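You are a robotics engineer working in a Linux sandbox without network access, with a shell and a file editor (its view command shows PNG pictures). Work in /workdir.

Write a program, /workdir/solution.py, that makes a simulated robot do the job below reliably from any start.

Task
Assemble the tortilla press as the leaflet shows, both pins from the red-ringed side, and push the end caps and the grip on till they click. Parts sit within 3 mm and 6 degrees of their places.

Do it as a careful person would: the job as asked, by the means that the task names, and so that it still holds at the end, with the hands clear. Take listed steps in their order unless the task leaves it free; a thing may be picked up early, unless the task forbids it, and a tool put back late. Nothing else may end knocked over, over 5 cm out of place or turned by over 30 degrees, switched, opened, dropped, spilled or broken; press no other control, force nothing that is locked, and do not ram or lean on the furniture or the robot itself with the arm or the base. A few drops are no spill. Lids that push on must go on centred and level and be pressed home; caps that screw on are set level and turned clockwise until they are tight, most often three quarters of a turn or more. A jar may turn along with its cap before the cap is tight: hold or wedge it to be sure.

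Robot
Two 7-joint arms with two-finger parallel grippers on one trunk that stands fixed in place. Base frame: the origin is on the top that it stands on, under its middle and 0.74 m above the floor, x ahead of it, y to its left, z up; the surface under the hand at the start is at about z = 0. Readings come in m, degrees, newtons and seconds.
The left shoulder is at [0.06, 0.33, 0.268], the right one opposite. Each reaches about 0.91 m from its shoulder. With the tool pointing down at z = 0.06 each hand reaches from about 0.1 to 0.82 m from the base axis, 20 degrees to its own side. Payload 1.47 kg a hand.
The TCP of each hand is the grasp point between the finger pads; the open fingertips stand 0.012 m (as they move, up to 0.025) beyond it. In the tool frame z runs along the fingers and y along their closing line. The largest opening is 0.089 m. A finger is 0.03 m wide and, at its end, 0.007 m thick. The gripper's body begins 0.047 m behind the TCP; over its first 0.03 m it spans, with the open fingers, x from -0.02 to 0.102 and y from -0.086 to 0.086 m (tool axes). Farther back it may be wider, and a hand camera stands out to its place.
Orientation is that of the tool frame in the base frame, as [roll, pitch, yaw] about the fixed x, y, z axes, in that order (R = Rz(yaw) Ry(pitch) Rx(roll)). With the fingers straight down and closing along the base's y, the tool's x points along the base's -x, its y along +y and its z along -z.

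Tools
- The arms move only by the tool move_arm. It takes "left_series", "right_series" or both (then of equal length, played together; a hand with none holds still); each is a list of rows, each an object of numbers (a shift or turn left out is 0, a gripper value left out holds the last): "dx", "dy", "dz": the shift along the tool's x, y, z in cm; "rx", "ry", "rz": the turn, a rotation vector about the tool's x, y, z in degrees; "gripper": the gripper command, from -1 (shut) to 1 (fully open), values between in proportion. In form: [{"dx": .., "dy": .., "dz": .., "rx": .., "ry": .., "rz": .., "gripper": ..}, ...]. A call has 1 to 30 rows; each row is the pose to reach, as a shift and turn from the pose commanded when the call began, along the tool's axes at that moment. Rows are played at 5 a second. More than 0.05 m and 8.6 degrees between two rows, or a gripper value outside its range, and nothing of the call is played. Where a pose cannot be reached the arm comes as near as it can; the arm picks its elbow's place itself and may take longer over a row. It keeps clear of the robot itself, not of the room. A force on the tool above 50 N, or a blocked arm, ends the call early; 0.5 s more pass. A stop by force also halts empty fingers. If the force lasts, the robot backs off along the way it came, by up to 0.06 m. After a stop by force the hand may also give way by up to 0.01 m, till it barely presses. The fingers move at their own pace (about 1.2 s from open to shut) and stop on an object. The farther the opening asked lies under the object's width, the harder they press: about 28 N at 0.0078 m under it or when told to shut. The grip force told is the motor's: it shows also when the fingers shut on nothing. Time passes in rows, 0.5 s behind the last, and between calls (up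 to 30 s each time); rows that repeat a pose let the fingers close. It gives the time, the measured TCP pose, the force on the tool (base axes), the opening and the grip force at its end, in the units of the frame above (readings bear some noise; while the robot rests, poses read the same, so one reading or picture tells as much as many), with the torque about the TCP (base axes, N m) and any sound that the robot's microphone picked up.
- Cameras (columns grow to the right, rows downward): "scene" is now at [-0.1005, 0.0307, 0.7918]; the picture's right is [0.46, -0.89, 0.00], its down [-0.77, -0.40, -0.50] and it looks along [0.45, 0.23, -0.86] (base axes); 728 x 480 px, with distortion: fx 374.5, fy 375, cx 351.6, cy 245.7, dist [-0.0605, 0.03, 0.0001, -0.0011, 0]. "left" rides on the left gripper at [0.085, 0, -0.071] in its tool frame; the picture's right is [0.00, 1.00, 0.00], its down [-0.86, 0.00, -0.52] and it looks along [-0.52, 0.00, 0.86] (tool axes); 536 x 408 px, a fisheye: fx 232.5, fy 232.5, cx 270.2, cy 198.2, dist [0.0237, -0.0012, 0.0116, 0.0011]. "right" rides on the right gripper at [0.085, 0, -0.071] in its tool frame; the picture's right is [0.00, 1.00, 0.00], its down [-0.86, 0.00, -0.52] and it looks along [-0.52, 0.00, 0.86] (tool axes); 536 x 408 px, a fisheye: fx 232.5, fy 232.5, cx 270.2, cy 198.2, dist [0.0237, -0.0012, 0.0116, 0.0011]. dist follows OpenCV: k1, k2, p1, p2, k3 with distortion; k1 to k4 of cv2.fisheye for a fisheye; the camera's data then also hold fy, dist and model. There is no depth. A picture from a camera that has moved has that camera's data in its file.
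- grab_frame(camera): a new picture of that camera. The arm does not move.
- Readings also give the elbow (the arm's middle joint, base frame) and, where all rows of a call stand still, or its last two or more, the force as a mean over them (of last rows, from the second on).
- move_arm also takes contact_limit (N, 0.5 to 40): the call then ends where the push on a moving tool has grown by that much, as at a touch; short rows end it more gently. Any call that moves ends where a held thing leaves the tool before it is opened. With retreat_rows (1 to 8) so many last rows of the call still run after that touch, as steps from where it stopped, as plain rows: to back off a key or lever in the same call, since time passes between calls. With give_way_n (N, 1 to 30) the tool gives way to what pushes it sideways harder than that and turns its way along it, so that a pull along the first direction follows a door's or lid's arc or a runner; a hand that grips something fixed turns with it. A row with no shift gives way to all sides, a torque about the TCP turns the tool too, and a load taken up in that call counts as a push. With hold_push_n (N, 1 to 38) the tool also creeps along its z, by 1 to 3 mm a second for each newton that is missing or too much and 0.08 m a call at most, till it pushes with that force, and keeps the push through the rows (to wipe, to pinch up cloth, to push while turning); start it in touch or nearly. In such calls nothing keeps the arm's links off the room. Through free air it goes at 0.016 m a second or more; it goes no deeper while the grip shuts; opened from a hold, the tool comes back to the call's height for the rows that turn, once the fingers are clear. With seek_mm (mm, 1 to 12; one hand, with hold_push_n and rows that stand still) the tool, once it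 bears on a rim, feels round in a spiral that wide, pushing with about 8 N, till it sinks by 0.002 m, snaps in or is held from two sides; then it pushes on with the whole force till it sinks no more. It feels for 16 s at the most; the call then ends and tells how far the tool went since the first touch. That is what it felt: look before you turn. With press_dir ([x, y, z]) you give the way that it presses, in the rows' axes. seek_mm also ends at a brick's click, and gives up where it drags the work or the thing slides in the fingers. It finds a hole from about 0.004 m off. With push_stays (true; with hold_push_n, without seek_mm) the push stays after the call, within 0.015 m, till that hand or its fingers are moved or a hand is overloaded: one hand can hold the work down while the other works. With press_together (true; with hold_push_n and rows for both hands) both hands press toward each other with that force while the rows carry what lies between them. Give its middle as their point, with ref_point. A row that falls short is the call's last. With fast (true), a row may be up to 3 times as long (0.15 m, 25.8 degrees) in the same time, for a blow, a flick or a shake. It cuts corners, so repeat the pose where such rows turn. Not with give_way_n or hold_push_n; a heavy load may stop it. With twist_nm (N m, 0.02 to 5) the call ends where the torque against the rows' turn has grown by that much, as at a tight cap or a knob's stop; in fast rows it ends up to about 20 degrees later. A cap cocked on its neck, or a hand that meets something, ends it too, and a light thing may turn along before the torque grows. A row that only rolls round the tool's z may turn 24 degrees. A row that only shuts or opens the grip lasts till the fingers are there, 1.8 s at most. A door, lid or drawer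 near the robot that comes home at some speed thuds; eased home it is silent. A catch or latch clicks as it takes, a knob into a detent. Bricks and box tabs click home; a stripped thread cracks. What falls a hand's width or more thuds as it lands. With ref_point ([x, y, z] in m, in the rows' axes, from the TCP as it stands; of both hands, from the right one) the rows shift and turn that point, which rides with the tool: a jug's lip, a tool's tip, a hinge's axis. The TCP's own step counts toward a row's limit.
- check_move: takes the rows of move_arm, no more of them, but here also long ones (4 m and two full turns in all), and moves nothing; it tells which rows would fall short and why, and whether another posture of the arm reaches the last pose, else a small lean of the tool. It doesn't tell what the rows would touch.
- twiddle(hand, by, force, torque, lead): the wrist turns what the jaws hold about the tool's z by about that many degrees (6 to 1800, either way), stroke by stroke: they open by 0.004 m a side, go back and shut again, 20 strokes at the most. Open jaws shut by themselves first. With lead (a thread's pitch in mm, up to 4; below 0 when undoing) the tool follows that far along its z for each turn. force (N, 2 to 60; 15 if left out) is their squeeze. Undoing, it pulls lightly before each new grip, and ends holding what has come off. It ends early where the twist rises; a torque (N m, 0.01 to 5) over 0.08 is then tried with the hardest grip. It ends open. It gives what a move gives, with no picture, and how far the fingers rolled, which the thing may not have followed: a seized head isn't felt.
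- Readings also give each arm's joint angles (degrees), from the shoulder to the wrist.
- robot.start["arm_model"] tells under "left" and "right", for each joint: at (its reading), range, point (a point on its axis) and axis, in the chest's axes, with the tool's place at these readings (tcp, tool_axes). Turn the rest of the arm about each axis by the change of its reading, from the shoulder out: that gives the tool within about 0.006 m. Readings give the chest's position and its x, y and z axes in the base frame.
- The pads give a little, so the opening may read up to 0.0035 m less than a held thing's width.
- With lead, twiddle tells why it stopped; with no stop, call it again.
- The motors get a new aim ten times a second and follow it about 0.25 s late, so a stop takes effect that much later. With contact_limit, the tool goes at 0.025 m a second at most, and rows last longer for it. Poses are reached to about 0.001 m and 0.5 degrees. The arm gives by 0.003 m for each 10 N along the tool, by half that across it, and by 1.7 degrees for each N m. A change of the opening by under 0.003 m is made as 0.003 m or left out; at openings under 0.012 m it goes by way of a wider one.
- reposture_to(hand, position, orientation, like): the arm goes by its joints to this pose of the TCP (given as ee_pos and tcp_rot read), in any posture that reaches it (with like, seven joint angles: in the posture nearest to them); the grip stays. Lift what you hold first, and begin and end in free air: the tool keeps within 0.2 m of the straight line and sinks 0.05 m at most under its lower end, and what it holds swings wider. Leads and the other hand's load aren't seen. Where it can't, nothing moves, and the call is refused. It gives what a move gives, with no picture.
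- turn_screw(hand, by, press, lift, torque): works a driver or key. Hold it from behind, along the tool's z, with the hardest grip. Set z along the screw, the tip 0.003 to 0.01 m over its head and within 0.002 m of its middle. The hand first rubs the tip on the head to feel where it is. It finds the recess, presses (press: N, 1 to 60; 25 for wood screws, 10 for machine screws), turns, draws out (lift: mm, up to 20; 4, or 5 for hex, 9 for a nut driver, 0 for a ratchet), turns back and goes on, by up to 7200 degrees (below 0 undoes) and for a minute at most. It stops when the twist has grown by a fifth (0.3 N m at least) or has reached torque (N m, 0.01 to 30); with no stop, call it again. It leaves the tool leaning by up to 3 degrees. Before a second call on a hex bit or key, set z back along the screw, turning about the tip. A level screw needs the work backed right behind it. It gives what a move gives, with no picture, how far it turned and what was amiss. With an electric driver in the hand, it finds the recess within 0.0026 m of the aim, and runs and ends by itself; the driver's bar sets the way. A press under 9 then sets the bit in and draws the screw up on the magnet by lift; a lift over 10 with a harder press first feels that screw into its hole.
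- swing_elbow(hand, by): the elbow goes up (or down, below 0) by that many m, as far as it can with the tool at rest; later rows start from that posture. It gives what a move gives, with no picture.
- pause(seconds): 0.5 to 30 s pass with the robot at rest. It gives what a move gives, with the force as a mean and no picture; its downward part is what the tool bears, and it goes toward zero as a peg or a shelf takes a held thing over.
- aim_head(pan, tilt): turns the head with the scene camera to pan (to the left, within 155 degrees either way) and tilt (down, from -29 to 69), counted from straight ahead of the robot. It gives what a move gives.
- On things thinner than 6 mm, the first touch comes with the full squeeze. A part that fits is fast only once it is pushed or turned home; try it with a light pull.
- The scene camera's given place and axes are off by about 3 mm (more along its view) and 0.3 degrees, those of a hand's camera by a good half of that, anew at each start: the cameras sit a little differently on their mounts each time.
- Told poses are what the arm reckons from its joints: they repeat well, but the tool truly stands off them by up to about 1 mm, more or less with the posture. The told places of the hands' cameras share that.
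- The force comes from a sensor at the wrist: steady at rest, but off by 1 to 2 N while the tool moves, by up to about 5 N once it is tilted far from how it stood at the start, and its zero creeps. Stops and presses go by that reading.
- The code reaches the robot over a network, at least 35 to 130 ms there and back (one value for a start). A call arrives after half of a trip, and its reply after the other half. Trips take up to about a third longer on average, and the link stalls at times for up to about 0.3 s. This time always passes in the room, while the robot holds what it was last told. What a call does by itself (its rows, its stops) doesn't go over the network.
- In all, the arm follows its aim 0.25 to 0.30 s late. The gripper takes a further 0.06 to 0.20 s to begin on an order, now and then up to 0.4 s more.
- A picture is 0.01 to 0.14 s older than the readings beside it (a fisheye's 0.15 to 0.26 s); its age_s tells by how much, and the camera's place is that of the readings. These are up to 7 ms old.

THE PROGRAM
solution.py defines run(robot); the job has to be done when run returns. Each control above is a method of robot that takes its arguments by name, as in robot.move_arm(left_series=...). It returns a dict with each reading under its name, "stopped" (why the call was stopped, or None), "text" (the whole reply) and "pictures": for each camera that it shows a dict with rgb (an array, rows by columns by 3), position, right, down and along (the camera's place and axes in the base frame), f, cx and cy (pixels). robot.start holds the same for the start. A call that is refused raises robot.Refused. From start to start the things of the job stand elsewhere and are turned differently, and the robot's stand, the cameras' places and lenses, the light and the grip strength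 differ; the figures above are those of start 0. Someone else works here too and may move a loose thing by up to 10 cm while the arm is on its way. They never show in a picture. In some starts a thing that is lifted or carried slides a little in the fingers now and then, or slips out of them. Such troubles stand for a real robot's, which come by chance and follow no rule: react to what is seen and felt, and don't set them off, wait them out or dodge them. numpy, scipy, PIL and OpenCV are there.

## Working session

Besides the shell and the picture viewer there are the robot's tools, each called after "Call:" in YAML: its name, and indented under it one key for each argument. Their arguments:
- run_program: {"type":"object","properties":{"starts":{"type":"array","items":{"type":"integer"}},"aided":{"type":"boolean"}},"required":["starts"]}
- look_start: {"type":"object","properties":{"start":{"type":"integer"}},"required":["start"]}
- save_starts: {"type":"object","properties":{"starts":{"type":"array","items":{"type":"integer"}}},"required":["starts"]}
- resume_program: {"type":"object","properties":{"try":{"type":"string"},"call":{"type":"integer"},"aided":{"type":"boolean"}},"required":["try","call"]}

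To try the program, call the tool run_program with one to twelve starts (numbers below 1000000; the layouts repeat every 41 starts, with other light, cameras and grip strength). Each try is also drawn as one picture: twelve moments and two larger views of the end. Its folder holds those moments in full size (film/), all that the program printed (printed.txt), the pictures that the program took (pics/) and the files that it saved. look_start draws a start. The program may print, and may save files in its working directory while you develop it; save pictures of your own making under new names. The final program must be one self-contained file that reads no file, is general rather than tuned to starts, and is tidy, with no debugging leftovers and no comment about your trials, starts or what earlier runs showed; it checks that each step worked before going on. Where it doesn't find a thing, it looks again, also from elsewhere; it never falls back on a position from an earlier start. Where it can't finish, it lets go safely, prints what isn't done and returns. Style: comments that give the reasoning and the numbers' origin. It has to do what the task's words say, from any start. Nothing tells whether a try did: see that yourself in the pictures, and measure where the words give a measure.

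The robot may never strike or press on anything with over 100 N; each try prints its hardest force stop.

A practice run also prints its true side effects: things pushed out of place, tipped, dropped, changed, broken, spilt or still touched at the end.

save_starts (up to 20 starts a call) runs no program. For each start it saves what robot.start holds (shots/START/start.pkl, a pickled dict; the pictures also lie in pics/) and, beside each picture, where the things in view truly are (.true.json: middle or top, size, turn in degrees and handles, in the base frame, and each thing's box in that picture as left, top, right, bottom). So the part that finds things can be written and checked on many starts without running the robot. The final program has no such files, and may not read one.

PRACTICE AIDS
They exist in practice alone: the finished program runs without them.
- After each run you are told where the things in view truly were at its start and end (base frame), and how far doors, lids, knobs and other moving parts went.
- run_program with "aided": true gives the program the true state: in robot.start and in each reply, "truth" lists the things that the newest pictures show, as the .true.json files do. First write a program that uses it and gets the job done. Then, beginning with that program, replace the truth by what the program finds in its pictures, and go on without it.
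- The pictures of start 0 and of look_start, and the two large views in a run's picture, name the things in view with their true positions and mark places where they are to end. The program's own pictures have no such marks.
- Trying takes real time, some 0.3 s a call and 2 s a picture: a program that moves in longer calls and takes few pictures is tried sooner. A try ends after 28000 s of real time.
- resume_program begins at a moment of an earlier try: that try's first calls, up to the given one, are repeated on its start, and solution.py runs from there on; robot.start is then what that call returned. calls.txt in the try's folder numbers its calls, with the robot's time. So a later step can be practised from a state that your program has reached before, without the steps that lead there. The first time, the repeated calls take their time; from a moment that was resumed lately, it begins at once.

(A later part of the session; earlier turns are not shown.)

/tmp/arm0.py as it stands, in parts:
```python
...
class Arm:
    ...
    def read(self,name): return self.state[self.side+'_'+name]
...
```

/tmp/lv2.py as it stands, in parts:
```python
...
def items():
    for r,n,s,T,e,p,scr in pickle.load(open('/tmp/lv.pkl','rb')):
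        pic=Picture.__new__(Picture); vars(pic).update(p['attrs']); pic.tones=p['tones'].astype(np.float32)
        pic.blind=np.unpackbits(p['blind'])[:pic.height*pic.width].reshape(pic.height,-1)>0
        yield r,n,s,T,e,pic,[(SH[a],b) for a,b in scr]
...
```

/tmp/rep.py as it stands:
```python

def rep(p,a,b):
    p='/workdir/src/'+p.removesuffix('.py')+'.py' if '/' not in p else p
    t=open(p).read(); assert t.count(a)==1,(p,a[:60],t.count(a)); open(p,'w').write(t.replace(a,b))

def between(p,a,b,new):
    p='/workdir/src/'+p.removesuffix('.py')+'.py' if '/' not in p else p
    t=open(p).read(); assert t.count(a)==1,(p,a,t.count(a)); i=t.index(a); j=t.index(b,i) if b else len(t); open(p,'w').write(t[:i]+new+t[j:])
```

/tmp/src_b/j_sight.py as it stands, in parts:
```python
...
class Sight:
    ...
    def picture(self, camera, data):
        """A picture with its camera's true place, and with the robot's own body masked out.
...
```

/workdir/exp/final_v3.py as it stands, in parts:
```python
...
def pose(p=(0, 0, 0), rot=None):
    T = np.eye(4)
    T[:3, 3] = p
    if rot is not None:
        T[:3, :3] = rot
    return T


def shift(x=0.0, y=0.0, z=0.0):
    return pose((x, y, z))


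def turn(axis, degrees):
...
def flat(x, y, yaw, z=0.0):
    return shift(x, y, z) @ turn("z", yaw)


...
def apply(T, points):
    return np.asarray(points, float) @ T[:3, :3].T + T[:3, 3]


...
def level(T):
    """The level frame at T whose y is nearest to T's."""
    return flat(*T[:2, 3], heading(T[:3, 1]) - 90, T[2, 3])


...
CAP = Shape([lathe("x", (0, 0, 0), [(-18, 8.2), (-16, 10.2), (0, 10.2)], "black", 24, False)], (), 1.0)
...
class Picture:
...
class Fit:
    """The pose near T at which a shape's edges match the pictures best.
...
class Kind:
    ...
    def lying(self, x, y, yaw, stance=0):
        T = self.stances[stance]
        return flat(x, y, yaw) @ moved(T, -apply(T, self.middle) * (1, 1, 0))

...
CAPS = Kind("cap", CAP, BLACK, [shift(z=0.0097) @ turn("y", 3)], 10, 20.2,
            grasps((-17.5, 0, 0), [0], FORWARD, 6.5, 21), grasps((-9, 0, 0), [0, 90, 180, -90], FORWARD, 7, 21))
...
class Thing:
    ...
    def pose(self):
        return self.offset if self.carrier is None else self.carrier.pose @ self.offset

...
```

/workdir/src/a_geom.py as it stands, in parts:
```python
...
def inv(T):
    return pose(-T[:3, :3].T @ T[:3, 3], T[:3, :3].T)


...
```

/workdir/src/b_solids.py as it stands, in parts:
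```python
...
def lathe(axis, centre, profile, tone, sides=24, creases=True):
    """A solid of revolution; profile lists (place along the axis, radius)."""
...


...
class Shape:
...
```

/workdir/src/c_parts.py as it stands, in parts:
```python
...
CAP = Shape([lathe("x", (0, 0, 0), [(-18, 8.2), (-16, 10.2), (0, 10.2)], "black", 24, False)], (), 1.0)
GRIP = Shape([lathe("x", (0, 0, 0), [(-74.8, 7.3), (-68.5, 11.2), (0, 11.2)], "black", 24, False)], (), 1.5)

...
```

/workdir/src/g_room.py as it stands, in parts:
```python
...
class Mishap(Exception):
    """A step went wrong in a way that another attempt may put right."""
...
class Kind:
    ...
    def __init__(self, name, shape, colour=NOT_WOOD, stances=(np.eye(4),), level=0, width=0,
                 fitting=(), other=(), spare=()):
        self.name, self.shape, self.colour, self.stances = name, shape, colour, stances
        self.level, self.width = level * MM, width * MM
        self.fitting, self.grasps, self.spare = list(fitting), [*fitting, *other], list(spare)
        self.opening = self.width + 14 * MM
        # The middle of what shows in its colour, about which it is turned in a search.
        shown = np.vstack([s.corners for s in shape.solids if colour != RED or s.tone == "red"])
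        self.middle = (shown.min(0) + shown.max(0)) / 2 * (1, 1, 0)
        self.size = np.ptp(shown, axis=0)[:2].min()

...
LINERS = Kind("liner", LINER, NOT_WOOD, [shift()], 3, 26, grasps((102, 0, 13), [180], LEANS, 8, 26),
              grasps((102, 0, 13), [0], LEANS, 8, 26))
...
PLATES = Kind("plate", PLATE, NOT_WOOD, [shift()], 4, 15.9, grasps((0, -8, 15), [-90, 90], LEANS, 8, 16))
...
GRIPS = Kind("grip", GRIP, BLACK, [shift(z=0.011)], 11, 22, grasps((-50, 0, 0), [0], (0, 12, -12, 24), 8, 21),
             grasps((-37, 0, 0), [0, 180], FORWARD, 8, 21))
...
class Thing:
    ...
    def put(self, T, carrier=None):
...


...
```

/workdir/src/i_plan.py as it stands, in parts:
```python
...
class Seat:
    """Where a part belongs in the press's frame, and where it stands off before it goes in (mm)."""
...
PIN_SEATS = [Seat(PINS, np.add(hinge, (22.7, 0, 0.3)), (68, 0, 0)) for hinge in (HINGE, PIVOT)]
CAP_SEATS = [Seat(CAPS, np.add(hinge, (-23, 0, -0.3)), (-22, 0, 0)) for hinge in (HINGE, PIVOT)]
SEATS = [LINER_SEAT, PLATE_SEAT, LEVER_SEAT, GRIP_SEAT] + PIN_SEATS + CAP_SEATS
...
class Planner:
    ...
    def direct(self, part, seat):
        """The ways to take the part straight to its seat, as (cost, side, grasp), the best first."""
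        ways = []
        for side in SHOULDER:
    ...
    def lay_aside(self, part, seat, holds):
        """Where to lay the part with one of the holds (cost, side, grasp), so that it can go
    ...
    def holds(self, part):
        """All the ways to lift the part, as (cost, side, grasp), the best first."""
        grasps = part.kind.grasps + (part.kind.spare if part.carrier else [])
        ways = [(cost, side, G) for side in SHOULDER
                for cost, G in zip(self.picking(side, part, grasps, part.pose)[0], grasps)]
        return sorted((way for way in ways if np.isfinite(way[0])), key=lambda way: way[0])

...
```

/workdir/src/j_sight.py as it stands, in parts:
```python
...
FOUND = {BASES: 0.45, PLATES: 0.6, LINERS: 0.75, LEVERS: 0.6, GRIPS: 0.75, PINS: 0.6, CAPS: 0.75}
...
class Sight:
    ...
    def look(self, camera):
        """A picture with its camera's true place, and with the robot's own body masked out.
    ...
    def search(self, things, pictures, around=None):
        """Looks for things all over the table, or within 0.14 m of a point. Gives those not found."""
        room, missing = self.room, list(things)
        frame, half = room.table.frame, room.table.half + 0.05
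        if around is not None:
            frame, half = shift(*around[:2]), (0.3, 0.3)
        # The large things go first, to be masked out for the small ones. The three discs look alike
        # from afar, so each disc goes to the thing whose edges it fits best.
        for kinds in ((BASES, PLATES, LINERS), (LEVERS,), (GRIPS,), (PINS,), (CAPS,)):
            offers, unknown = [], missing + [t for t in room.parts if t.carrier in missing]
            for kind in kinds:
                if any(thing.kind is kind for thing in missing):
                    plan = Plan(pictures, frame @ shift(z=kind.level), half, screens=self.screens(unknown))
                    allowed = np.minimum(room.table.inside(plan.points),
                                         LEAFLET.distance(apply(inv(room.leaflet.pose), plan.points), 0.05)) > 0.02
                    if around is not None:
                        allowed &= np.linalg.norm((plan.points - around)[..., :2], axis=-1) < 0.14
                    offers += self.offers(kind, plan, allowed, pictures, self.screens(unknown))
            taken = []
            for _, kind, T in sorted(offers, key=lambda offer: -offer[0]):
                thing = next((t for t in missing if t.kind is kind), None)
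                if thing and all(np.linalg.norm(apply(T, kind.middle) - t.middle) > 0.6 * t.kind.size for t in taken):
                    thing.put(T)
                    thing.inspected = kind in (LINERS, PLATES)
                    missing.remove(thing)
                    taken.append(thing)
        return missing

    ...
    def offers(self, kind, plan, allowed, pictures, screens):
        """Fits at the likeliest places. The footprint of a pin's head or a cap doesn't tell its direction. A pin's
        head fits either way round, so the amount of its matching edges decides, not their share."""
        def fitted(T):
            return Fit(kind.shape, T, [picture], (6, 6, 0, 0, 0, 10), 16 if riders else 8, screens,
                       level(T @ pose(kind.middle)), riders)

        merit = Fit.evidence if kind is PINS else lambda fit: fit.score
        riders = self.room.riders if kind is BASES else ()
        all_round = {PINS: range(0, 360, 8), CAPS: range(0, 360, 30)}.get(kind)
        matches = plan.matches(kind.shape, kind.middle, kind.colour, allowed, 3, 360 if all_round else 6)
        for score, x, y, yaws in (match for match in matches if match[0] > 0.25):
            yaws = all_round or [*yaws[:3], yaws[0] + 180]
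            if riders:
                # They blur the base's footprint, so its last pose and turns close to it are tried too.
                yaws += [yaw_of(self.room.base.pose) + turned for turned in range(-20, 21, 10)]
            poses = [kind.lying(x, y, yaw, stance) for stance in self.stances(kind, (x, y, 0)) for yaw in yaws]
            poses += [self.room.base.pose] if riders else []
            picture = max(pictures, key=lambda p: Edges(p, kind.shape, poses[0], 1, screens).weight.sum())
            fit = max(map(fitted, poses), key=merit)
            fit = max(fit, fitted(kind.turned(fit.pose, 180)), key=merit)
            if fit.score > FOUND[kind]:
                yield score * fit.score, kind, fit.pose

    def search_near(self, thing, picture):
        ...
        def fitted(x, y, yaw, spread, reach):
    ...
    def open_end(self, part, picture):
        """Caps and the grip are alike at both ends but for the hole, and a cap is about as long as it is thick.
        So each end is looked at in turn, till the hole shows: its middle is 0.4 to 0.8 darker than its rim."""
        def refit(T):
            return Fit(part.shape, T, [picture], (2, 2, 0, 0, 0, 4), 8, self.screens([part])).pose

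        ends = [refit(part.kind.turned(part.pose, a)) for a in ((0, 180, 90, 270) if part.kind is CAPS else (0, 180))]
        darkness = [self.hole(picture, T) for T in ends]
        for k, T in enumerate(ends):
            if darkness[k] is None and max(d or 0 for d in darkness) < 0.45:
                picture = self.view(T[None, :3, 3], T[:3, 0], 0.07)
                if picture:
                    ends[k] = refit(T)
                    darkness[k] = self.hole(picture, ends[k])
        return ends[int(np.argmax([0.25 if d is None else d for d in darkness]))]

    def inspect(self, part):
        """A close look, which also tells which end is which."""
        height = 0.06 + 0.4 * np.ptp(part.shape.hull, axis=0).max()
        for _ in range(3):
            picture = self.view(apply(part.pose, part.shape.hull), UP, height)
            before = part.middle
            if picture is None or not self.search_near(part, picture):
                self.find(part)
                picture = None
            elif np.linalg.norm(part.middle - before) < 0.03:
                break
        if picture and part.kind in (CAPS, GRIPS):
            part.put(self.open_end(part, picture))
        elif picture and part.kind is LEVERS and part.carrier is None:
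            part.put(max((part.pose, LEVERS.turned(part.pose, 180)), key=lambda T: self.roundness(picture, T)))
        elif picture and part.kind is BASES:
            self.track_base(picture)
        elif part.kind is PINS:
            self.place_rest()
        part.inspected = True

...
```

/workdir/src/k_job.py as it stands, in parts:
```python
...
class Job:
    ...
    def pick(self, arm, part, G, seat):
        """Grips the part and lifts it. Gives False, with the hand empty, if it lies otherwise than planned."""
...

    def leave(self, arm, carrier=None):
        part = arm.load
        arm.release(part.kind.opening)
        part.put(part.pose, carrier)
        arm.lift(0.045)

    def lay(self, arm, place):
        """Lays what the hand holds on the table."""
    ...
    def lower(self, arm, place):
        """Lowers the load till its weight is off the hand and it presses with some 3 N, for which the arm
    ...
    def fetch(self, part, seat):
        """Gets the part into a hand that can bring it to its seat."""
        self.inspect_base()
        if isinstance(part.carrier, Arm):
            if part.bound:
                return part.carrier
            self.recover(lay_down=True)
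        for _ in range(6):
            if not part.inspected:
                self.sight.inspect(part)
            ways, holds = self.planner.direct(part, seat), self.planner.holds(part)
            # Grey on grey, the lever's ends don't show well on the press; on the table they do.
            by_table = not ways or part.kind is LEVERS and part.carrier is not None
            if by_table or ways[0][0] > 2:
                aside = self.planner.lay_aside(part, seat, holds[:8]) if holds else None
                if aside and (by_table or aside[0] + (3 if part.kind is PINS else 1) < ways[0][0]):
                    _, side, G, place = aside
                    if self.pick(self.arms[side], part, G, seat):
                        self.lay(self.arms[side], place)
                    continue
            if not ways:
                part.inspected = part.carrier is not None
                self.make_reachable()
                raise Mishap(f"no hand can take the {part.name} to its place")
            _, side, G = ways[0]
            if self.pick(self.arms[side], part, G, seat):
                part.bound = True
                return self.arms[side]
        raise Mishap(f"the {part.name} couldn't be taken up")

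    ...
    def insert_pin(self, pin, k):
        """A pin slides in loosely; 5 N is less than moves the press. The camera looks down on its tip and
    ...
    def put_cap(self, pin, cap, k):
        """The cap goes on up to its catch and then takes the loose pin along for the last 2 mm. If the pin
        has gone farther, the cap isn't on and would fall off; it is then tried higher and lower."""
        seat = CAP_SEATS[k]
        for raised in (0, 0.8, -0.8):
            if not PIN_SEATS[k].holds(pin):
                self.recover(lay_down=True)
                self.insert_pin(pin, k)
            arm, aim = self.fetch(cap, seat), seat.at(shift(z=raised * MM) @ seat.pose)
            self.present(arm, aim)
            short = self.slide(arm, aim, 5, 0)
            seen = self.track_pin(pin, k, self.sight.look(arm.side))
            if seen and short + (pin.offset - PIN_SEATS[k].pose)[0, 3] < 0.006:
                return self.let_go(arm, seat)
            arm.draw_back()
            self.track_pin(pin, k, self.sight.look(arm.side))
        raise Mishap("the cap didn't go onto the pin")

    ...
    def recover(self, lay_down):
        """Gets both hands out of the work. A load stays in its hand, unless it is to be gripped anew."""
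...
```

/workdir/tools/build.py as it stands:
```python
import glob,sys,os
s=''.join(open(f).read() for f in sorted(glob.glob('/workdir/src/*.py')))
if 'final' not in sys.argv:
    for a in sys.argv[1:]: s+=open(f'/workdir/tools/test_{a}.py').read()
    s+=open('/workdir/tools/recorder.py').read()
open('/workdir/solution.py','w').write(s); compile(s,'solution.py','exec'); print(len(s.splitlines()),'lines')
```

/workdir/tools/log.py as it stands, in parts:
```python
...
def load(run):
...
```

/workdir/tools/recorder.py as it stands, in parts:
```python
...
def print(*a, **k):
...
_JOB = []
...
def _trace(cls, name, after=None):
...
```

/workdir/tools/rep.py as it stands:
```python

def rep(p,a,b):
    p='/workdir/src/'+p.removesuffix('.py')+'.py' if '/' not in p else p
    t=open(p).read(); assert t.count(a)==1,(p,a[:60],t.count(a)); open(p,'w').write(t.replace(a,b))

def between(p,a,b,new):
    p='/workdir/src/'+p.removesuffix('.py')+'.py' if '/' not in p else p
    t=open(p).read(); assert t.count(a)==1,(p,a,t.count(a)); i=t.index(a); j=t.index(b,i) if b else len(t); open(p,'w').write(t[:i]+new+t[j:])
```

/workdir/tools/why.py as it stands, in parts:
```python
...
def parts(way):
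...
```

```bash
cd /workdir && cat tools/test_roll.py tools/test_drop.py | cut -c1-160; cat tools/caps.py | cut -c1-200 | head -30; grep -n "class Picture" -A16 src/d_camera.py; grep -n "def look(" -A22 src/j_sight.py; cat runs/046_start399/pics/364_left.json | head -c 500
```

```text
def _TEST():
    def assemble(self):
        lever = self.room.parts[2]
        self.attempt(self.sight.survey)
        def first():
            LEVERS.width = 0.012
            self.recover(True)
            self.sight.inspect(lever)
            _, side, G = self.planner.holds(lever)[0]
            if not self.pick(self.arms[side], lever, G, LEVER_SEAT): raise Mishap("moved")
            lever.put(lever.pose @ shift(z=2.3 * MM), self.arms[side])
            LEVERS.width = 0.015
            self.roll_over(self.arms[side])
        self.attempt(first)
        LEVERS.width = 0.012
        print("ON ITS SIDE NOW")
        self.attempt(self.fetch, lever, LEVER_SEAT)
        self.attempt(self.recover, True)
    Job.assemble = assemble



def _TEST():
    present, dropped = Job.present, []
    def test_present(self, arm, seat):
        part = arm.load
        chance = np.random.default_rng(int(abs(self.link.robot.start["left_ee_pos"][0]) * 1e4) + len(dropped))
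        if part.kind in (LINERS, PLATES, LEVERS) and part not in dropped:
            dropped.append(part)
            base = self.room.base.pose
            for _ in range(40):
                reach = {LINERS: 0.12, PLATES: 0.12, LEVERS: 0.09}[part.kind]
                off = flat(*chance.uniform(-reach, reach, 2) * (1, 0.5), chance.uniform(-25, 25))
                T = base @ off @ seat.pose
                T = part.kind.lying(*apply(T, part.kind.middle)[:2], yaw_of(T))
                for z in np.arange(0.03, 0.1, 0.005):
                    place = shift(z=z) @ T
                    pts = apply(place, part.shape.hull)
                    if min(t.shape.distance(apply(inv(t.pose), pts), 0.05).min() for t in self.room.press) > 0.012: break
                if np.isfinite(self.room.strain(arm.side, place @ inv(part.offset), 0.04)) and self.room.distance(pts * (1, 1, 0), self.room.press + [part]).min
            arm.go(pose(0.04 * UP) @ place @ inv(part.offset))
            arm.line(place @ inv(part.offset))
            print("TEST DROP", part.name, _show(inv(base) @ place), "settled", _show(self.room.settled(part, T)))
            arm.release(part.kind.opening + 0.01)
            arm.lift(0.02)
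            part.put(part.kind.lying(*(part.middle[:2] + chance.uniform(-0.035, 0.035, 2)), yaw_of(part.pose) + chance.uniform(-8, 8)))
            part.inspected = False
            raise Mishap(f"the {part.name} slipped (test)")
        return present(self, arm, seat)
    Job.present = test_present
    Job.put_cap = Job.click_cap = lambda *a: None
    Job.push_grip = Job.true_up = lambda *a: None
    _trace(Sight, "search_near", lambda self, r, thing, *a: print("   near", thing.name, r, thing.carrier and "on press", _show(thing.pose), "%.2f" % _fits[-1].
"""At each cap push: true heights of cap and pin, and how far the pin went."""
import sys; sys.path.insert(0,'/workdir/tools')
from held import *
def things(r):
    t=r.get('truth'); return (t.get('things') if isinstance(t,dict) else t) or []
def near(r,name,p):
    c=[x for x in things(r) if name in x['name']]
    return min(c,key=lambda x:np.linalg.norm(np.array(x['centre'])-p)) if c else None
for d in sorted(sum([glob.glob(f'/workdir/runs/{int(r):03d}_*') for r in sys.argv[1:]],[])):
    run=d.split('/')[-1].replace('_start',':'); L=pickle.load(open(d+'/log.pkl','rb')); C=calls(L); T=[x[1] for x in L if x[0]=='track']
    for a,t in enumerate(T):
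        if t['name']=='pin' and not t['held'] and a>2 and T[a-1]['name']=='base' and T[a-2]['name']=='cap' and T[a-2]['held'] and t['n']>T[a-1]['n']:
            h=T[a-2]; p=h['after'][:3,3]; r0,r1=C[h['n']][2],C[t['n']][2]
            c0,c1,p0,p1=near(r0,'cap',p),near(r1,'cap',p),near(r0,'press pin',p),near(r1,'press pin',p)
            if not c1 or not p1 or not p0: continue
            side='left' if 'left_series' in C[t['n']-1][1] else 'right'; r=C[t['n']-1][2]; B=T[a-1]['after']
            mv=(np.array(p1['centre'])-p0['centre'])@B[:3,0]*1000; lat=(np.array(c1['centre'])-p1['centre'])@B[:3,1]*1000
            z=lambda x:(x['centre'][2]*1000+sum(x['foot_top_z'])*1000)/3
            hand=pose(r[side+'_ee_pos'],Rotation.from_euler('xyz',r[side+'_tcp_rot'],True).as_matrix()); est=hand@inv(h['hand'])@h['after']
            print(run,t['n'],side[0],'w %.1f'%(r[side+'_opening']*1000),'cap z %.1f tilt %d pin z %.1f dz %.1f lat %.1f'%(z(c1),c1['tilt'],z(p1),z(c1)-z(p1),lat),'est %.1f base %.1f'%(apply(est,(-0.00
7:class Picture:
8-    def __init__(self, data, frame=None):
9-        self.rgb = np.ascontiguousarray(data["rgb"])
10-        self.height, self.width = self.rgb.shape[:2]
11-        self.fisheye = data["model"] == "fisheye"
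12-        self.focal = np.array([data["f"], data["fy"]], float)
13-        self.centre = np.array([data["cx"], data["cy"]], float)
14-        self.dist = np.array(data["dist"], float)
15-        axes = Rotation.from_matrix(np.array([data[k] for k in ("right", "down", "along")], float).T).as_matrix()
16-        self.frame = pose(data["position"], axes) if frame is None else frame
17-        self.blind = np.zeros((self.height, self.width), bool)
18-        # Brightness and two colour differences. The latter count double: grey metal and
19-        # wood are often equally bright, and shadows have no colour edge.
20-        mix = np.array([[0.33, 0.34, 0.33], [1.0, 0.0, -1.0], [0.6, -1.2, 0.6]], np.float32)
21-        self.tones = cv2.GaussianBlur(self.rgb.astype(np.float32) @ mix.T, (0, 0), 0.6)
22-        if self.fisheye:
23-            rows, columns = np.ogrid[:self.height, :self.width]
19:    def look(self, camera):
20-        """A picture with its camera's true place, and with the robot's own body masked out.
21-        Its `near` twin is for what the hand holds, which nothing but that hand can hide."""
22-        data = self.link.call("grab_frame", camera=camera)["pictures"][camera]
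23-        picture = Picture(data)
24-        if camera in self.arms:
25-            self.arms[camera].pose = picture.frame @ inv(CAMERA)
26-            self.calibrate(self.arms[camera], data)
27-            picture.frame = picture.frame @ self.mounts[camera]
28-            picture.cover(apply(self.arms[camera].pose, piece) for piece in hand_outline(self.arms[camera].opening))
29-        picture.near = copy.copy(picture)
30-        for arm in self.arms.values():
31-            middles, radii = arm.posture.balls()
32-            first = -6 if arm.side == camera else 0
33-            picture.cover_balls(middles[0, first:], radii[first:])
34-            picture.cover(apply(shift(*SHOULDER[arm.side][:2]), solid.corners) for solid in COLUMN.solids)
35-        picture.cover(solid.corners for solid in POLE.solids)
36-        return picture
37-
38-    def calibrate(self, arm, data):
39-        """The cameras sit up to 3 mm off on their mounts. The open fingers show by how much."""
40-        views, nominal = self.finger_views[arm.side], pose(CAMERA[:3, 3])
41-        if arm.opening > OPEN - 0.5 * MM and len(views) < 5:
{"position": [0.4118, -0.0862, 0.1379], "right": [-0.0035, -1.0, -0.0041], "down": [-0.8544, 0.0009, 0.5197], "along": [-0.5197, 0.0053, -0.8544], "f": 232.5, "cx": 270.2, "cy": 198.2, "fy": 232.5, "dist": [0.0237, -0.0012, 0.0116, 0.0011], "model": "fisheye", "age_s": 0.163}
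```

```bash
cd /workdir && export OMP_NUM_THREADS=1 OPENBLAS_NUM_THREADS=1 && cat > tools/upend.py <<'E'
"""Scores of the lying and the standing model on caps that stand (run 46:399) and on caps that lie."""
import sys,glob,json,pickle,re,importlib.util,numpy as np
from PIL import Image
s=importlib.util.spec_from_file_location('m','/workdir/exp/final_v3.py'); m=importlib.util.module_from_spec(s); s.loader.exec_module(m); globals().update({k:v for k,v in vars(m).items() if k[0]!='_'})
UPS=[shift(z=0.018)@turn('y',-90),turn('y',90)]
def pic(f):
    d=json.load(open(f[:-3]+'json')); d['rgb']=np.array(Image.open(f).convert('RGB')); return Picture(d)
def scores(p,x,y,spread=(0,)):
    def best(Ts):
        fs=[Fit(CAP,T,[p],(6,6,0,0,0,10),8,[],level(T@pose(CAPS.middle))) for T in Ts]
        return max(fs,key=lambda f:f.score)
    u=best([flat(x+a,y+b,0)@U for U in UPS for a in spread for b in spread]); x,y=u.pose[:2,3]
    l=best([CAPS.lying(x,y,a) for a in range(0,360,30)])
    return l.score,u.score,x,y
if __name__=='__main__':
    for n in (331,337,344,354,358,361,364,367,371,374,381,387,394):
        f=glob.glob(f'/workdir/runs/046_start399/pics/{n}_*.png')[0]; p=pic(f)
        print(n,'lying %.2f standing %.2f at %.3f %.3f'%scores(p,.415,-.088,(-.012,-.006,0,.006,.012)),'cam z %.2f'%p.frame[2,3])
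    out=[]
    for d in sorted(glob.glob('/workdir/runs/04[23]_*')):
        L=pickle.load(open(d+'/log.pkl','rb'))
        P=[(f,pic(f)) for f in glob.glob(d+'/pics/*_left.png')+glob.glob(d+'/pics/*_right.png')]
        for k,t,_ in L:
            if k=='track' and t['name']=='cap' and not t['held'] and t['after'][2,3]<0.015:
                x,y=apply(t['after'],CAPS.middle)[:2]
                near=[(f,p) for f,p in P if np.hypot(*(p.frame[:2,3]-(x,y)))<0.09 and p.frame[2,3]<0.2]
                n0=min(near,key=lambda q:np.linalg.norm(q[1].frame[:3,3]-t['frame'][:3,3]),default=None)
                if n0 is None: continue
                num=lambda f:int(f.split('/')[-1].split('_')[0])
                for f,p in near:
                    if num(n0[0])-14<num(f)<=num(n0[0]): out.append(scores(p,x,y)[:2])
    out=np.array([o for o in out if max(o)>0.6]); d=out[:,1]-out[:,0]
    print(len(out),'lying caps: lying',np.percentile(out[:,0],[0,5,50]).round(2),'standing',np.percentile(out[:,1],[50,95,100]).round(2),'diff',np.sort(d)[-6:].round(2))
E
python3 tools/upend.py
```

```text
331 lying 0.93 standing 0.93 at 0.403 -0.090 cam z 0.27
337 lying 0.65 standing 1.00 at 0.402 -0.086 cam z 0.19
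344 lying 0.97 standing 0.92 at 0.422 -0.101 cam z 0.18
354 lying 0.60 standing 1.00 at 0.402 -0.087 cam z 0.19
358 lying 0.62 standing 0.99 at 0.400 -0.087 cam z 0.14
361 lying 0.87 standing 1.00 at 0.401 -0.087 cam z 0.27
364 lying 0.58 standing 1.00 at 0.400 -0.088 cam z 0.14
367 lying 0.88 standing 1.00 at 0.400 -0.087 cam z 0.27
371 lying 0.62 standing 0.99 at 0.400 -0.088 cam z 0.14
374 lying 0.88 standing 1.00 at 0.401 -0.087 cam z 0.27
381 lying 0.90 standing 1.00 at 0.404 -0.089 cam z 0.14
387 lying 0.51 standing 0.42 at 0.424 -0.096 cam z 0.14
394 lying 0.26 standing 0.18 at 0.422 -0.102 cam z 0.14
60 lying caps: lying [0.88 0.91 0.99] standing [0.87 0.9  0.9 ] diff [-0.08 -0.08 -0.07 -0.07 -0.07 -0.05]
```

```bash
cd /workdir && grep -n "class Fit" -A22 src/d_camera.py | grep -n "self\.\|def " ; grep -n "\.offers(\|kind\.shape\|\.grasps" src/*.py | cut -c1-150; python3 - <<'E'
exec(open('/workdir/tools/rep.py').read())
rep('c_parts','''GRIP = Shape(''','''# A cap that has fallen may stand on either end. It keeps the frame that it would have if it lay there.
UPENDED_CAP = Shape([lathe("z", (-9, 0, -9.7), [(0, 9.2), (2, 10.2), (16, 10.2), (18, 9.2)], "black", 24, False)],
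                    (), 1.0)
GRIP = Shape(''')
rep('g_room','''        self.fitting, self.grasps, self.spare = list(fitting), [*fitting, *other], list(spare)
''','''        self.fitting, self.other, self.spare = list(fitting), list(other), list(spare)
        self.grasps = self.fitting + self.other
''')
rep('i_plan','''CAP_SEATS = [Seat(CAPS, np.add(hinge, (-23, 0, -0.3)), (-22, 0, 0))''','''CAP_SEATS = [Seat(CAPS, np.add(hinge, (-23, 0, 0.3)), (-22, 0, 0))''')
rep('i_plan','''        grasps = part.kind.grasps + (part.kind.spare if part.carrier else [])
''','''        kind = part.kind
        grasps = kind.other if part.shape is UPENDED_CAP else kind.grasps + (kind.spare if part.carrier else [])
''')
rep('j_sight','''            for _, kind, T in sorted(offers, key=lambda offer: -offer[0]):
                thing = next((t for t in missing if t.kind is kind), None)
                if thing and all(np.linalg.norm(apply(T, kind.middle) - t.middle) > 0.6 * t.kind.size for t in taken):
                    thing.put(T)
                    thing.inspected = kind in (LINERS, PLATES)
''','''            for _, kind, fit in sorted(offers, key=lambda offer: -offer[0]):
                thing, middle = next((t for t in missing if t.kind is kind), None), apply(fit.pose, kind.middle)
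                if thing and all(np.linalg.norm(middle - t.middle) > 0.6 * t.kind.size for t in taken):
                    thing.put(fit.pose)
                    thing.shape, thing.inspected = fit.shape, kind in (LINERS, PLATES)
''')
rep('j_sight','''        def fitted(T):
            return Fit(kind.shape, T, [picture], (6, 6, 0, 0, 0, 10), 16 if riders else 8, screens,''','''        def fitted(T, shape=kind.shape):
            return Fit(shape, T, [picture], (6, 6, 0, 0, 0, 10), 16 if riders else 8, screens,''')
rep('j_sight','''            if fit.score > FOUND[kind]:
                yield score * fit.score, kind, fit.pose
''','''            # Only a hand's camera shows a cap large enough to tell if it stands: that outline then scores 0.1 more.
            if kind is CAPS and picture.fisheye:
                upended = fitted(fit.pose, UPENDED_CAP)
                fit = upended if upended.score > fit.score + 0.05 else fit
            if fit.score > FOUND[kind]:
                yield score * fit.score, kind, fit
''')
rep('j_sight','''So each end is looked at in turn, till the hole shows: its middle is 0.4 to 0.8 darker than its rim."""''',
'''So each end is looked at in turn, till the hole shows: its middle is 0.4 to 0.8 darker than its rim.
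        A cap that shows none all round stands on end."""''')
rep('j_sight','''        return ends[int(np.argmax([0.25 if d is None else d for d in darkness]))]
''','''        darkness = [0.25 if d is None else d for d in darkness]
        if part.kind is CAPS and max(darkness) < 0.15:
            part.shape = UPENDED_CAP
        return ends[int(np.argmax(darkness))]
''')
rep('j_sight','''        if picture and part.kind in (CAPS, GRIPS):''','''        if picture and part.shape in (CAP, GRIP):''')
rep('k_job','''    def leave(self, arm, carrier=None):''','''    def tip_over(self, cap, seat):
        """A cap that stands on end is laid down with the hand turned by 65 degrees about the jaws' line; beyond 48
        it falls on its side. The fingers' corners then reach 6 mm lower, so it is aimed that much higher."""
        for _, side, G in self.planner.holds(cap)[:8]:
            arm, axle = self.arms[side], pose(CAPS.middle, G[:3, :3])
            tipped = shift(z=0.006) @ axle @ turn("y", 65) @ inv(axle) @ G
            aside = self.planner.lay_aside(cap, seat, [(0, side, tipped)])
            if aside:
                if self.pick(arm, cap, G, seat):
                    cap.offset, cap.shape = inv(tipped), CAP
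                    self.lay(arm, aside[3])
                    cap.inspected = False
                return
        raise Mishap("no hand can tip the cap over")

    def leave(self, arm, carrier=None):''')
rep('k_job','''            ways, holds = self.planner.direct(part, seat), self.planner.holds(part)
''','''            if part.shape is UPENDED_CAP:
                self.tip_over(part, seat)
                continue
            ways, holds = self.planner.direct(part, seat), self.planner.holds(part)
''')
between('k_job','''        """The cap goes on up to its catch''','''            arm, aim = self.fetch(cap, seat)''','''        """The cap goes on up to its catch and then takes the loose pin along for the last 2 to 4 mm. From 6 mm on,
        little more than the pin's taper is in it and it would fall off; it is then tried higher and lower."""
        seat = CAP_SEATS[k]
        for raised in (0, 0.7, -0.7):
            if not PIN_SEATS[k].holds(pin):
                self.recover(lay_down=True)
                # The cap's mouth may not have faced the pin at all, so it gets another close look.
                cap.inspected = cap.carrier is not None
                self.insert_pin(pin, k)
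''')
rep('k_job','[0, 3] < 0.006:\n                return self.let_go','[0, 3] < 0.005:\n                return self.let_go')
E
grep -n "class Fit" -A16 src/d_camera.py
```

```text
8:166-    def __init__(self, shape, T, pictures, spread, reach=8, screens=(), pivot=None, riders=()):
13:171-        def place(x):
16:174-        def edges_near(T, reach):
src/g_room.py:36:        self.fitting, self.grasps, self.spare = list(fitting), [*fitting, *other], list(spare)
src/g_room.py:83:        self.kind, self.name, self.shape = kind, kind.name, kind.shape
src/i_plan.py:18:        self.arrival = self.stand_off + UP * (0.085 - self.pose[2, 3] - self.stand_off[2] - kind.shape.low[2])
src/i_plan.py:167:        grasps = part.kind.grasps + (part.kind.spare if part.carrier else [])
src/j_sight.py:149:                    offers += self.offers(kind, plan, allowed, pictures, self.screens(unknown))
src/j_sight.py:172:            return Fit(kind.shape, T, [picture], (6, 6, 0, 0, 0, 10), 16 if riders else 8, screens,
src/j_sight.py:178:        matches = plan.matches(kind.shape, kind.middle, kind.colour, allowed, 3, 360 if all_round else 6)
src/j_sight.py:186:            picture = max(pictures, key=lambda p: Edges(p, kind.shape, poses[0], 1, screens).weight.sum())
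src/j_sight.py:209:            return Fit(kind.shape, T, [picture], spread, reach, self.screens([part]), level(T @ pose(kind.middle)))
src/k_job.py:335:        arm, G = self.worker([seat.pose @ G for G in part.kind.grasps], part.kind.opening)
159:class Fit:
160-    """The pose near T at which a shape's edges match the pictures best.
161-
162-    spread tells how far the pose may be off along and about the axes of the pivot (mm, degrees; 0 holds it),
163-    reach how far to look for edges (pixels). Screens (shape, pose) hide edges; riders (shape, offset) move
164-    along and count too. score is the share of the expected edges that were found, count their amount."""
165-
166-    def __init__(self, shape, T, pictures, spread, reach=8, screens=(), pivot=None, riders=()):
167-        pivot = level(T) if pivot is None else pivot
168-        spread = np.array(spread, float) * ([MM] * 3 + [np.pi / 180] * 3)
169-        basis, held, bodies = np.diag(spread)[:, spread > 0], inv(pivot) @ T, [(shape, np.eye(4)), *riders]
170-
171-        def place(x):
172-            return pivot @ pose(basis[:3] @ x, from_rotvec(basis[3:] @ x)) @ held
173-
174-        def edges_near(T, reach):
175-            return [Edges(picture, own, T, reach, [*screens, *((s, T @ o) for s, o in bodies if o is not at)], at)
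```

```bash
cd /workdir && sed -n 176,198p src/d_camera.py; python3 - <<'E'
exec(open('/workdir/tools/rep.py').read())
rep('d_camera','''        pivot = level(T) if pivot is None else pivot
        spread = np.array''','''        self.shape, pivot = shape, level(T) if pivot is None else pivot
        spread = np.array''')
E
cat > tools/test_upend.py <<'E'


def _TEST():
    """Stands the two caps on their ends before the job, the one mouth up, the other mouth down."""
    survey = Sight.survey
    def test_survey(sight):
        survey(sight)
        job = _JOB[0]
        for cap, half in zip(job.room.parts[6:], (0, 2)):
            def stand():
                if isinstance(cap.carrier, Arm): job.recover(True)
                sight.inspect(cap)
                wanted = CAPS.other[4 * half:4 * half + 4]
                holds = Planner.holds
                Planner.holds = lambda self, part: [h for h in holds(self, part) if any(h[2] is G for G in wanted)]
                try:
                    job.tip_over(cap, CAP_SEATS[0])
                finally:
                    Planner.holds = holds
                print("TEST STOOD", half)
            try:
                stand()
            except Mishap as e:
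                print("TEST not stood", e); job.recover(True)
    Sight.survey = test_survey
    _trace(Job, "tip_over")
    _trace(Sight, "inspect", lambda self, r, part: print("   upended", part.shape is UPENDED_CAP) if part.kind is CAPS else None)
E
python3 tools/build.py upend; awk 'length>120{print FILENAME": "FNR}' src/*.py
```

```text
                    for picture in pictures for own, at in bodies]

        x = np.zeros(basis.shape[1])
        for blur in [b for b in (8, 5, 3, 2) if b <= reach / 2] + [1.2, 0.7]:
            seen = edges_near(T, int(max(3, 2.2 * blur)))
            for _ in range(4):
                normal, push, nudged = np.eye(len(x)), -x, [place(x + d) for d in 1e-3 * np.eye(len(x))]
                for edges in seen:
                    away, weight, _ = edges.pull(T, blur)
                    here = edges.miss(T)
                    slope = np.stack([edges.miss(other) - here for other in nudged], 1) / 1e-3
                    # Neighbouring samples err alike, so each counts as if it were 2 pixels off.
                    weighted = slope.T * weight / max(blur, 2.0) ** 2
                    normal, push = normal + weighted @ slope, push + weighted @ away
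                x = x + np.linalg.solve(normal, push)
                T = place(x)
        self.pose, seen = T, edges_near(T, 3)
        self.count = sum(e.weight.sum() for e in seen)
        self.score = sum(e.weight @ np.minimum(e.pull(T, 0.9)[2], 1) for e in seen) / max(self.count, 1e-9)

    def evidence(self):
        """The amount of matching edges beyond the 30 % that chance gives."""
        return (self.score - 0.3) * self.count
2456 lines
```

Call:
run_program:
  starts: [399,364,369,389]
  aided: true

```text
start 399: the program ran to its end; ended at 682 s after 398 calls; force stops 0; side effects: none; picture: runs/047_start399/film.png
truly, at the start (base frame, m): tortilla press base middle [0.372, -0.207, 0.036], turned -44.0 degrees; press liner middle [0.508, -0.353, 0.011], turned -129.0 degrees; pressing plate middle [0.201, -0.076, 0.013], turned -47.0 degrees; press lever middle [0.123, 0.023, 0.008], turned -43.0 degrees; press pin middle [0.744, -0.375, 0.02], turned 81.0 degrees; press pin middle [0.753, -0.317, 0.02], turned -99.0 degrees; lever grip middle [0.109, 0.176, 0.011], turned -46.0 degrees; end cap middle [0.46, -0.534, 0.01], turned -50.0 degrees; end cap middle [0.503, -0.586, 0.01], turned -14.0 degrees; leaflet middle [0.491, 0.051, 0.133], turned -51.0 degrees
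truly, at the end (base frame, m): tortilla press base middle [0.377, -0.201, 0.036], turned -44.0 degrees; press liner middle [0.388, -0.212, 0.035], turned -44.0 degrees; pressing plate middle [0.362, -0.216, 0.041], turned -44.0 degrees; press lever middle [0.378, -0.201, 0.062], turned -44.0 degrees; press pin middle [0.458, -0.12, 0.062], turned 46.0 degrees; press pin middle [0.297, -0.285, 0.039], turned -134.0 degrees; lever grip middle [0.309, -0.272, 0.062], turned -44.0 degrees; end cap middle [0.273, -0.261, 0.039], turned 46.0 degrees; end cap middle [0.433, -0.096, 0.062], turned -134.0 degrees; leaflet middle [0.491, 0.051, 0.133], turned -51.0 degrees
truly, parts that move: stove front left knob turns from 180 (shut) to 0 (open) degrees: 180 at the start, 180 to 180 on the way, 180 at the end

END calls=398 t=682.1 cpu=81

start 364: the program ran to its end; ended at 546 s after 336 calls; force stops 0; side effects: none; picture: runs/047_start364/film.png
truly, at the start (base frame, m): tortilla press base middle [0.375, -0.276, 0.036], turned -90.0 degrees; press liner middle [0.405, -0.469, 0.011], turned -180.0 degrees; pressing plate middle [0.409, -0.062, 0.013], turned 96.0 degrees; press lever middle [0.293, 0.101, 0.008], turned -96.0 degrees; press pin middle [0.455, -0.62, 0.02], turned 6.0 degrees; press pin middle [0.514, -0.614, 0.02], turned -174.0 degrees; lever grip middle [0.502, 0.131, 0.011], turned -68.0 degrees; end cap middle [0.266, -0.613, 0.01], turned -73.0 degrees; end cap middle [0.219, -0.61, 0.01], turned -56.0 degrees; leaflet middle [0.65, -0.233, 0.133], turned -94.0 degrees; stove front left knob middle [0.186, -0.985, 0.117], turned to 180.0 degrees (shut 180.0, open 0.0)
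truly, at the end (base frame, m): tortilla press base middle [0.378, -0.275, 0.036], turned -90.0 degrees; press liner middle [0.379, -0.29, 0.035], turned -90.0 degrees; pressing plate middle [0.358, -0.275, 0.041], turned -90.0 degrees; press lever middle [0.38, -0.274, 0.062], turned -90.0 degrees; press pin middle [0.263, -0.277, 0.038], turned 0.0 degrees; press pin middle [0.493, -0.276, 0.061], turned -180.0 degrees; lever grip middle [0.281, -0.274, 0.062], turned -90.0 degrees; end cap middle [0.263, -0.243, 0.038], turned 0.0 degrees; end cap middle [0.493, -0.242, 0.061], turned 1.0 degrees; leaflet middle [0.65, -0.233, 0.133], turned -94.0 degrees
truly, parts that move: stove front left knob turns from 180 (shut) to 0 (open) degrees: 180 at the start, 180 to 180 on the way, 180 at the end

END calls=336 t=545.7 cpu=63

start 369: the program ran to its end; ended at 453 s after 260 calls; force stops 0; side effects: none; picture: runs/047_start369/film.png
truly, at the start (base frame, m): tortilla press base middle [0.356, 0.252, 0.036], turned -88.0 degrees; press liner middle [0.331, 0.042, 0.011], turned -176.0 degrees; pressing plate middle [0.391, 0.467, 0.013], turned -179.0 degrees; press lever middle [0.352, 0.607, 0.008], turned -90.0 degrees; press pin middle [0.525, -0.005, 0.02], turned -11.0 degrees; press pin middle [0.583, -0.016, 0.02], turned 169.0 degrees; lever grip middle [0.416, 0.666, 0.011], turned -70.0 degrees; end cap middle [0.393, -0.125, 0.01], turned -118.0 degrees; end cap middle [0.185, -0.05, 0.01], turned -69.0 degrees; pin rest middle [0.555, -0.004, 0.011], turned -101.0 degrees; leaflet middle [0.645, 0.292, 0.133], turned -92.0 degrees
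truly, at the end (base frame, m): tortilla press base middle [0.356, 0.253, 0.036], turned -89.0 degrees; press liner middle [0.357, 0.237, 0.035], turned -89.0 degrees; pressing plate middle [0.336, 0.252, 0.041], turned -89.0 degrees; press lever middle [0.357, 0.253, 0.062], turned -89.0 degrees; press pin middle [0.471, 0.254, 0.062], turned 1.0 degrees; press pin middle [0.241, 0.249, 0.038], turned -179.0 degrees; lever grip middle [0.416, 0.666, 0.011], turned -70.0 degrees; end cap middle [0.24, 0.283, 0.038], turned 1.0 degrees; leaflet middle [0.645, 0.292, 0.133], turned -92.0 degrees; pin rest middle [0.554, -0.004, 0.011], turned -101.0 degrees
truly, parts that move: stove front left knob turns from 180 (shut) to 0 (open) degrees: 180 at the start, 180 to 180 on the way, 180 at the end
Not done: cap the lever's pin, click the lever's c
no hand can tip cap over x8
END calls=260 t=453.0 cpu=156

start 389: the program ran to its end; ended at 163 s after 87 calls; force stops 0; side effects: none; picture: runs/047_start389/film.png
truly, at the start (base frame, m): tortilla press base middle [0.252, -0.21, 0.036], turned -95.0 degrees; press liner middle [0.255, -0.415, 0.011], turned 176.0 degrees; pressing plate middle [0.218, 0.011, 0.013], turned -2.0 degrees; press lever middle [0.253, 0.154, 0.008], turned -96.0 degrees; press pin middle [0.378, -0.571, 0.02], turned 6.0 degrees; press pin middle [0.436, -0.564, 0.02], turned -173.0 degrees; lever grip middle [0.306, 0.213, 0.011], turned -91.0 degrees; end cap middle [0.228, -0.566, 0.01], turned -55.0 degrees; end cap middle [0.288, -0.595, 0.01], turned -122.0 degrees; leaflet middle [0.496, -0.116, 0.133], turned -90.0 degrees; stove front left knob middle [0.036, -0.935, 0.117], turned to 180.0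 degrees (shut 180.0, open 0.0)
truly, at the end (base frame, m): tortilla press base middle [0.212, -0.211, 0.036], turned -140.0 degrees; press liner middle [0.168, -0.442, 0.011], turned 178.0 degrees; pressing plate middle [0.218, 0.011, 0.013], turned -2.0 degrees; press lever middle [0.253, 0.154, 0.008], turned -96.0 degrees; press pin middle [0.378, -0.571, 0.02], turned 6.0 degrees; press pin middle [0.436, -0.564, 0.02], turned -173.0 degrees; lever grip middle [0.306, 0.213, 0.011], turned -91.0 degrees; end cap middle [0.228, -0.566, 0.01], turned -55.0 degrees; end cap middle [0.288, -0.595, 0.01], turned -122.0 degrees; pin rest middle [0.406, -0.561, 0.011], turned -83.0 degrees; leaflet middle [0.496, -0.116, 0.133], turned -90.0 degrees
truly, parts that move: stove front left knob turns from 180 (shut) to 0 (open) degrees: 180 at the start, 180 to 180 on the way, 180 at the end
Not done: lay in the liner, lay on the plate, plac
no hand can take liner to its place x8
END calls=87 t=162.9 cpu=58
```

```bash
cd /workdir && for s in 399 364 369; do echo == $s; grep "TEST\|upended\|tip_over\|pick cap" runs/047_start$s/trace.txt | uniq | cut -c1-110 | head -16; done; python3 tools/capstat.py 047; echo; grep -v "track\|lim=\|swing\|hole" runs/047_start389/trace.txt | cut -c1-150 | sed -n 1,34p
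```

```text
== 399
   upended False
#35 t=57.5 tip_over cap
#35 t=57.5 pick cap right lean 12 at (466.3 -541.4 9.7 | 0.0 3.0 -50.3)
TEST STOOD 0
   upended False
#53 t=89.9 tip_over cap
#53 t=89.9 pick cap right lean 12 at (511.6 -588.5 9.7 | 0.0 3.0 -14.3)
TEST STOOD 2
   upended True
#183 t=310.5 tip_over cap
#183 t=310.5 pick cap right lean 12 at (450.4 -530.1 9.7 | 0.0 3.0 -144.4)
   upended False
#207 t=362.7 pick cap right lean 24 at (451.5 -551.1 9.7 | 0.0 3.0 -90.1)
#286 t=495.3 tip_over cap
#286 t=495.3 pick cap right lean 12 at (526.4 -594.6 9.7 | 0.0 3.0 108.1)
   upended False
== 364
   upended False
#33 t=48.0 tip_over cap
#33 t=48.0 pick cap right lean 12 at (268.8 -621.7 9.7 | -0.0 3.0 -73.3)
TEST STOOD 0
   upended False
#57 t=86.5 tip_over cap
TEST not stood no hand can tip the cap over
   upended True
#136 t=214.2 tip_over cap
#136 t=214.2 pick cap left lean 12 at (289.2 -144.2 9.7 | -0.0 3.0 29.3)
   upended False
#168 t=277.6 pick cap left lean 0 at (270.9 -110.1 9.7 | 0.0 3.0 -180.0)
#247 t=403.6 pick cap right lean 0 at (223.5 -617.8 9.7 | 0.0 3.0 -56.5)
== 369
   upended False
#24 t=40.0 tip_over cap
#24 t=40.0 pick cap left lean 12 at (188.3 -57.5 9.7 | 0.0 3.0 -69.3)
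TEST STOOD 0
   upended False
#58 t=103.0 tip_over cap
#58 t=103.0 pick cap left lean 12 at (391.0 -132.2 9.7 | 0.0 3.0 -117.9)
TEST STOOD 2
   upended True
#162 t=277.8 tip_over cap
#162 t=277.8 pick cap left lean 12 at (256.3 -93.9 9.7 | 0.0 3.0 63.3)
   upended False
#191 t=344.4 pick cap right lean 24 at (226.9 -95.8 9.7 | 0.0 3.0 178.0)
#260 t=453.0 tip_over cap
5 first tries
{0.0: 0, 0.5: 0, 1.0: 0, 1.5: 0, 2.0: 0, 2.5: 3, 3.0: 1, 3.5: 1, 4.0: 0, 4.5: 0, 5.0: 0, 5.5: 0, 6.0: 0, 6.5: 0, 7.0: 0, 7.5: 0, 8.0: 0, 8.5: 0, 9.0: 0, 9.5: 0, 10.0: 0, 10.5: 0, 11.0: 0, 11.5: 0}

   #16 search base(252.0 -201.5 0.0 | 0.0 0.0 -94.5); liner(272.4 -416.7 0.0 | 0.0 0.0 176.6); plate(217.9 31.7 0.0 | 0.0 0.0 -2.4); lever(365.3 141.9
#16 t=20.6 inspect cap
   #19 search cap(291.6 -588.9 9.7 | 0.0 3.0 58.4)
   upended False
#24 t=42.6 tip_over cap
TEST not stood no hand can tip the cap over
#24 t=42.6 recover 
#25 t=49.2 inspect cap
   #28 search cap(233.4 -573.6 9.7 | 0.0 3.0 -55.3)
   upended False
#30 t=55.1 tip_over cap
TEST not stood no hand can tip the cap over
#30 t=55.1 recover 
#31 t=58.0 recover 
#31 t=58.0 inspect base
   #35 search base(253.0 -209.2 0.0 | 0.0 0.0 -95.0)
#35 t=64.1 pick liner right lean 35 at (272.4 -416.7 0.0 | 0.0 0.0 176.6)
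#38 t=70.0 find liner
   #38 search liner(184.8 -442.5 0.0 | 0.0 0.0 177.7)
#38 t=70.0 make_reachable 
#38 t=70.0 inspect liner
   #41 search liner(184.6 -442.6 0.0 | 0.0 0.0 178.0)
#41 t=75.3 inspect lever
   #44 search lever(364.6 141.9 8.0 | 0.0 0.0 -96.5)
#44 t=80.5 inspect grip
   #47 search grip(342.6 213.3 11.0 | 0.0 0.0 -0.9)
#49 t=87.8 inspect pin
   #51 search pin(438.5 -585.9 19.5 | 0.0 0.0 -83.1)
#51 t=90.1 inspect pin
   #53 search pin(380.2 -592.2 19.5 | 0.0 0.0 -84.4)
Mishap: no hand can take the liner to its place
#71 t=139.5 recover 
#71 t=139.5 make_reachable 
#71 t=139.5 inspect liner
```

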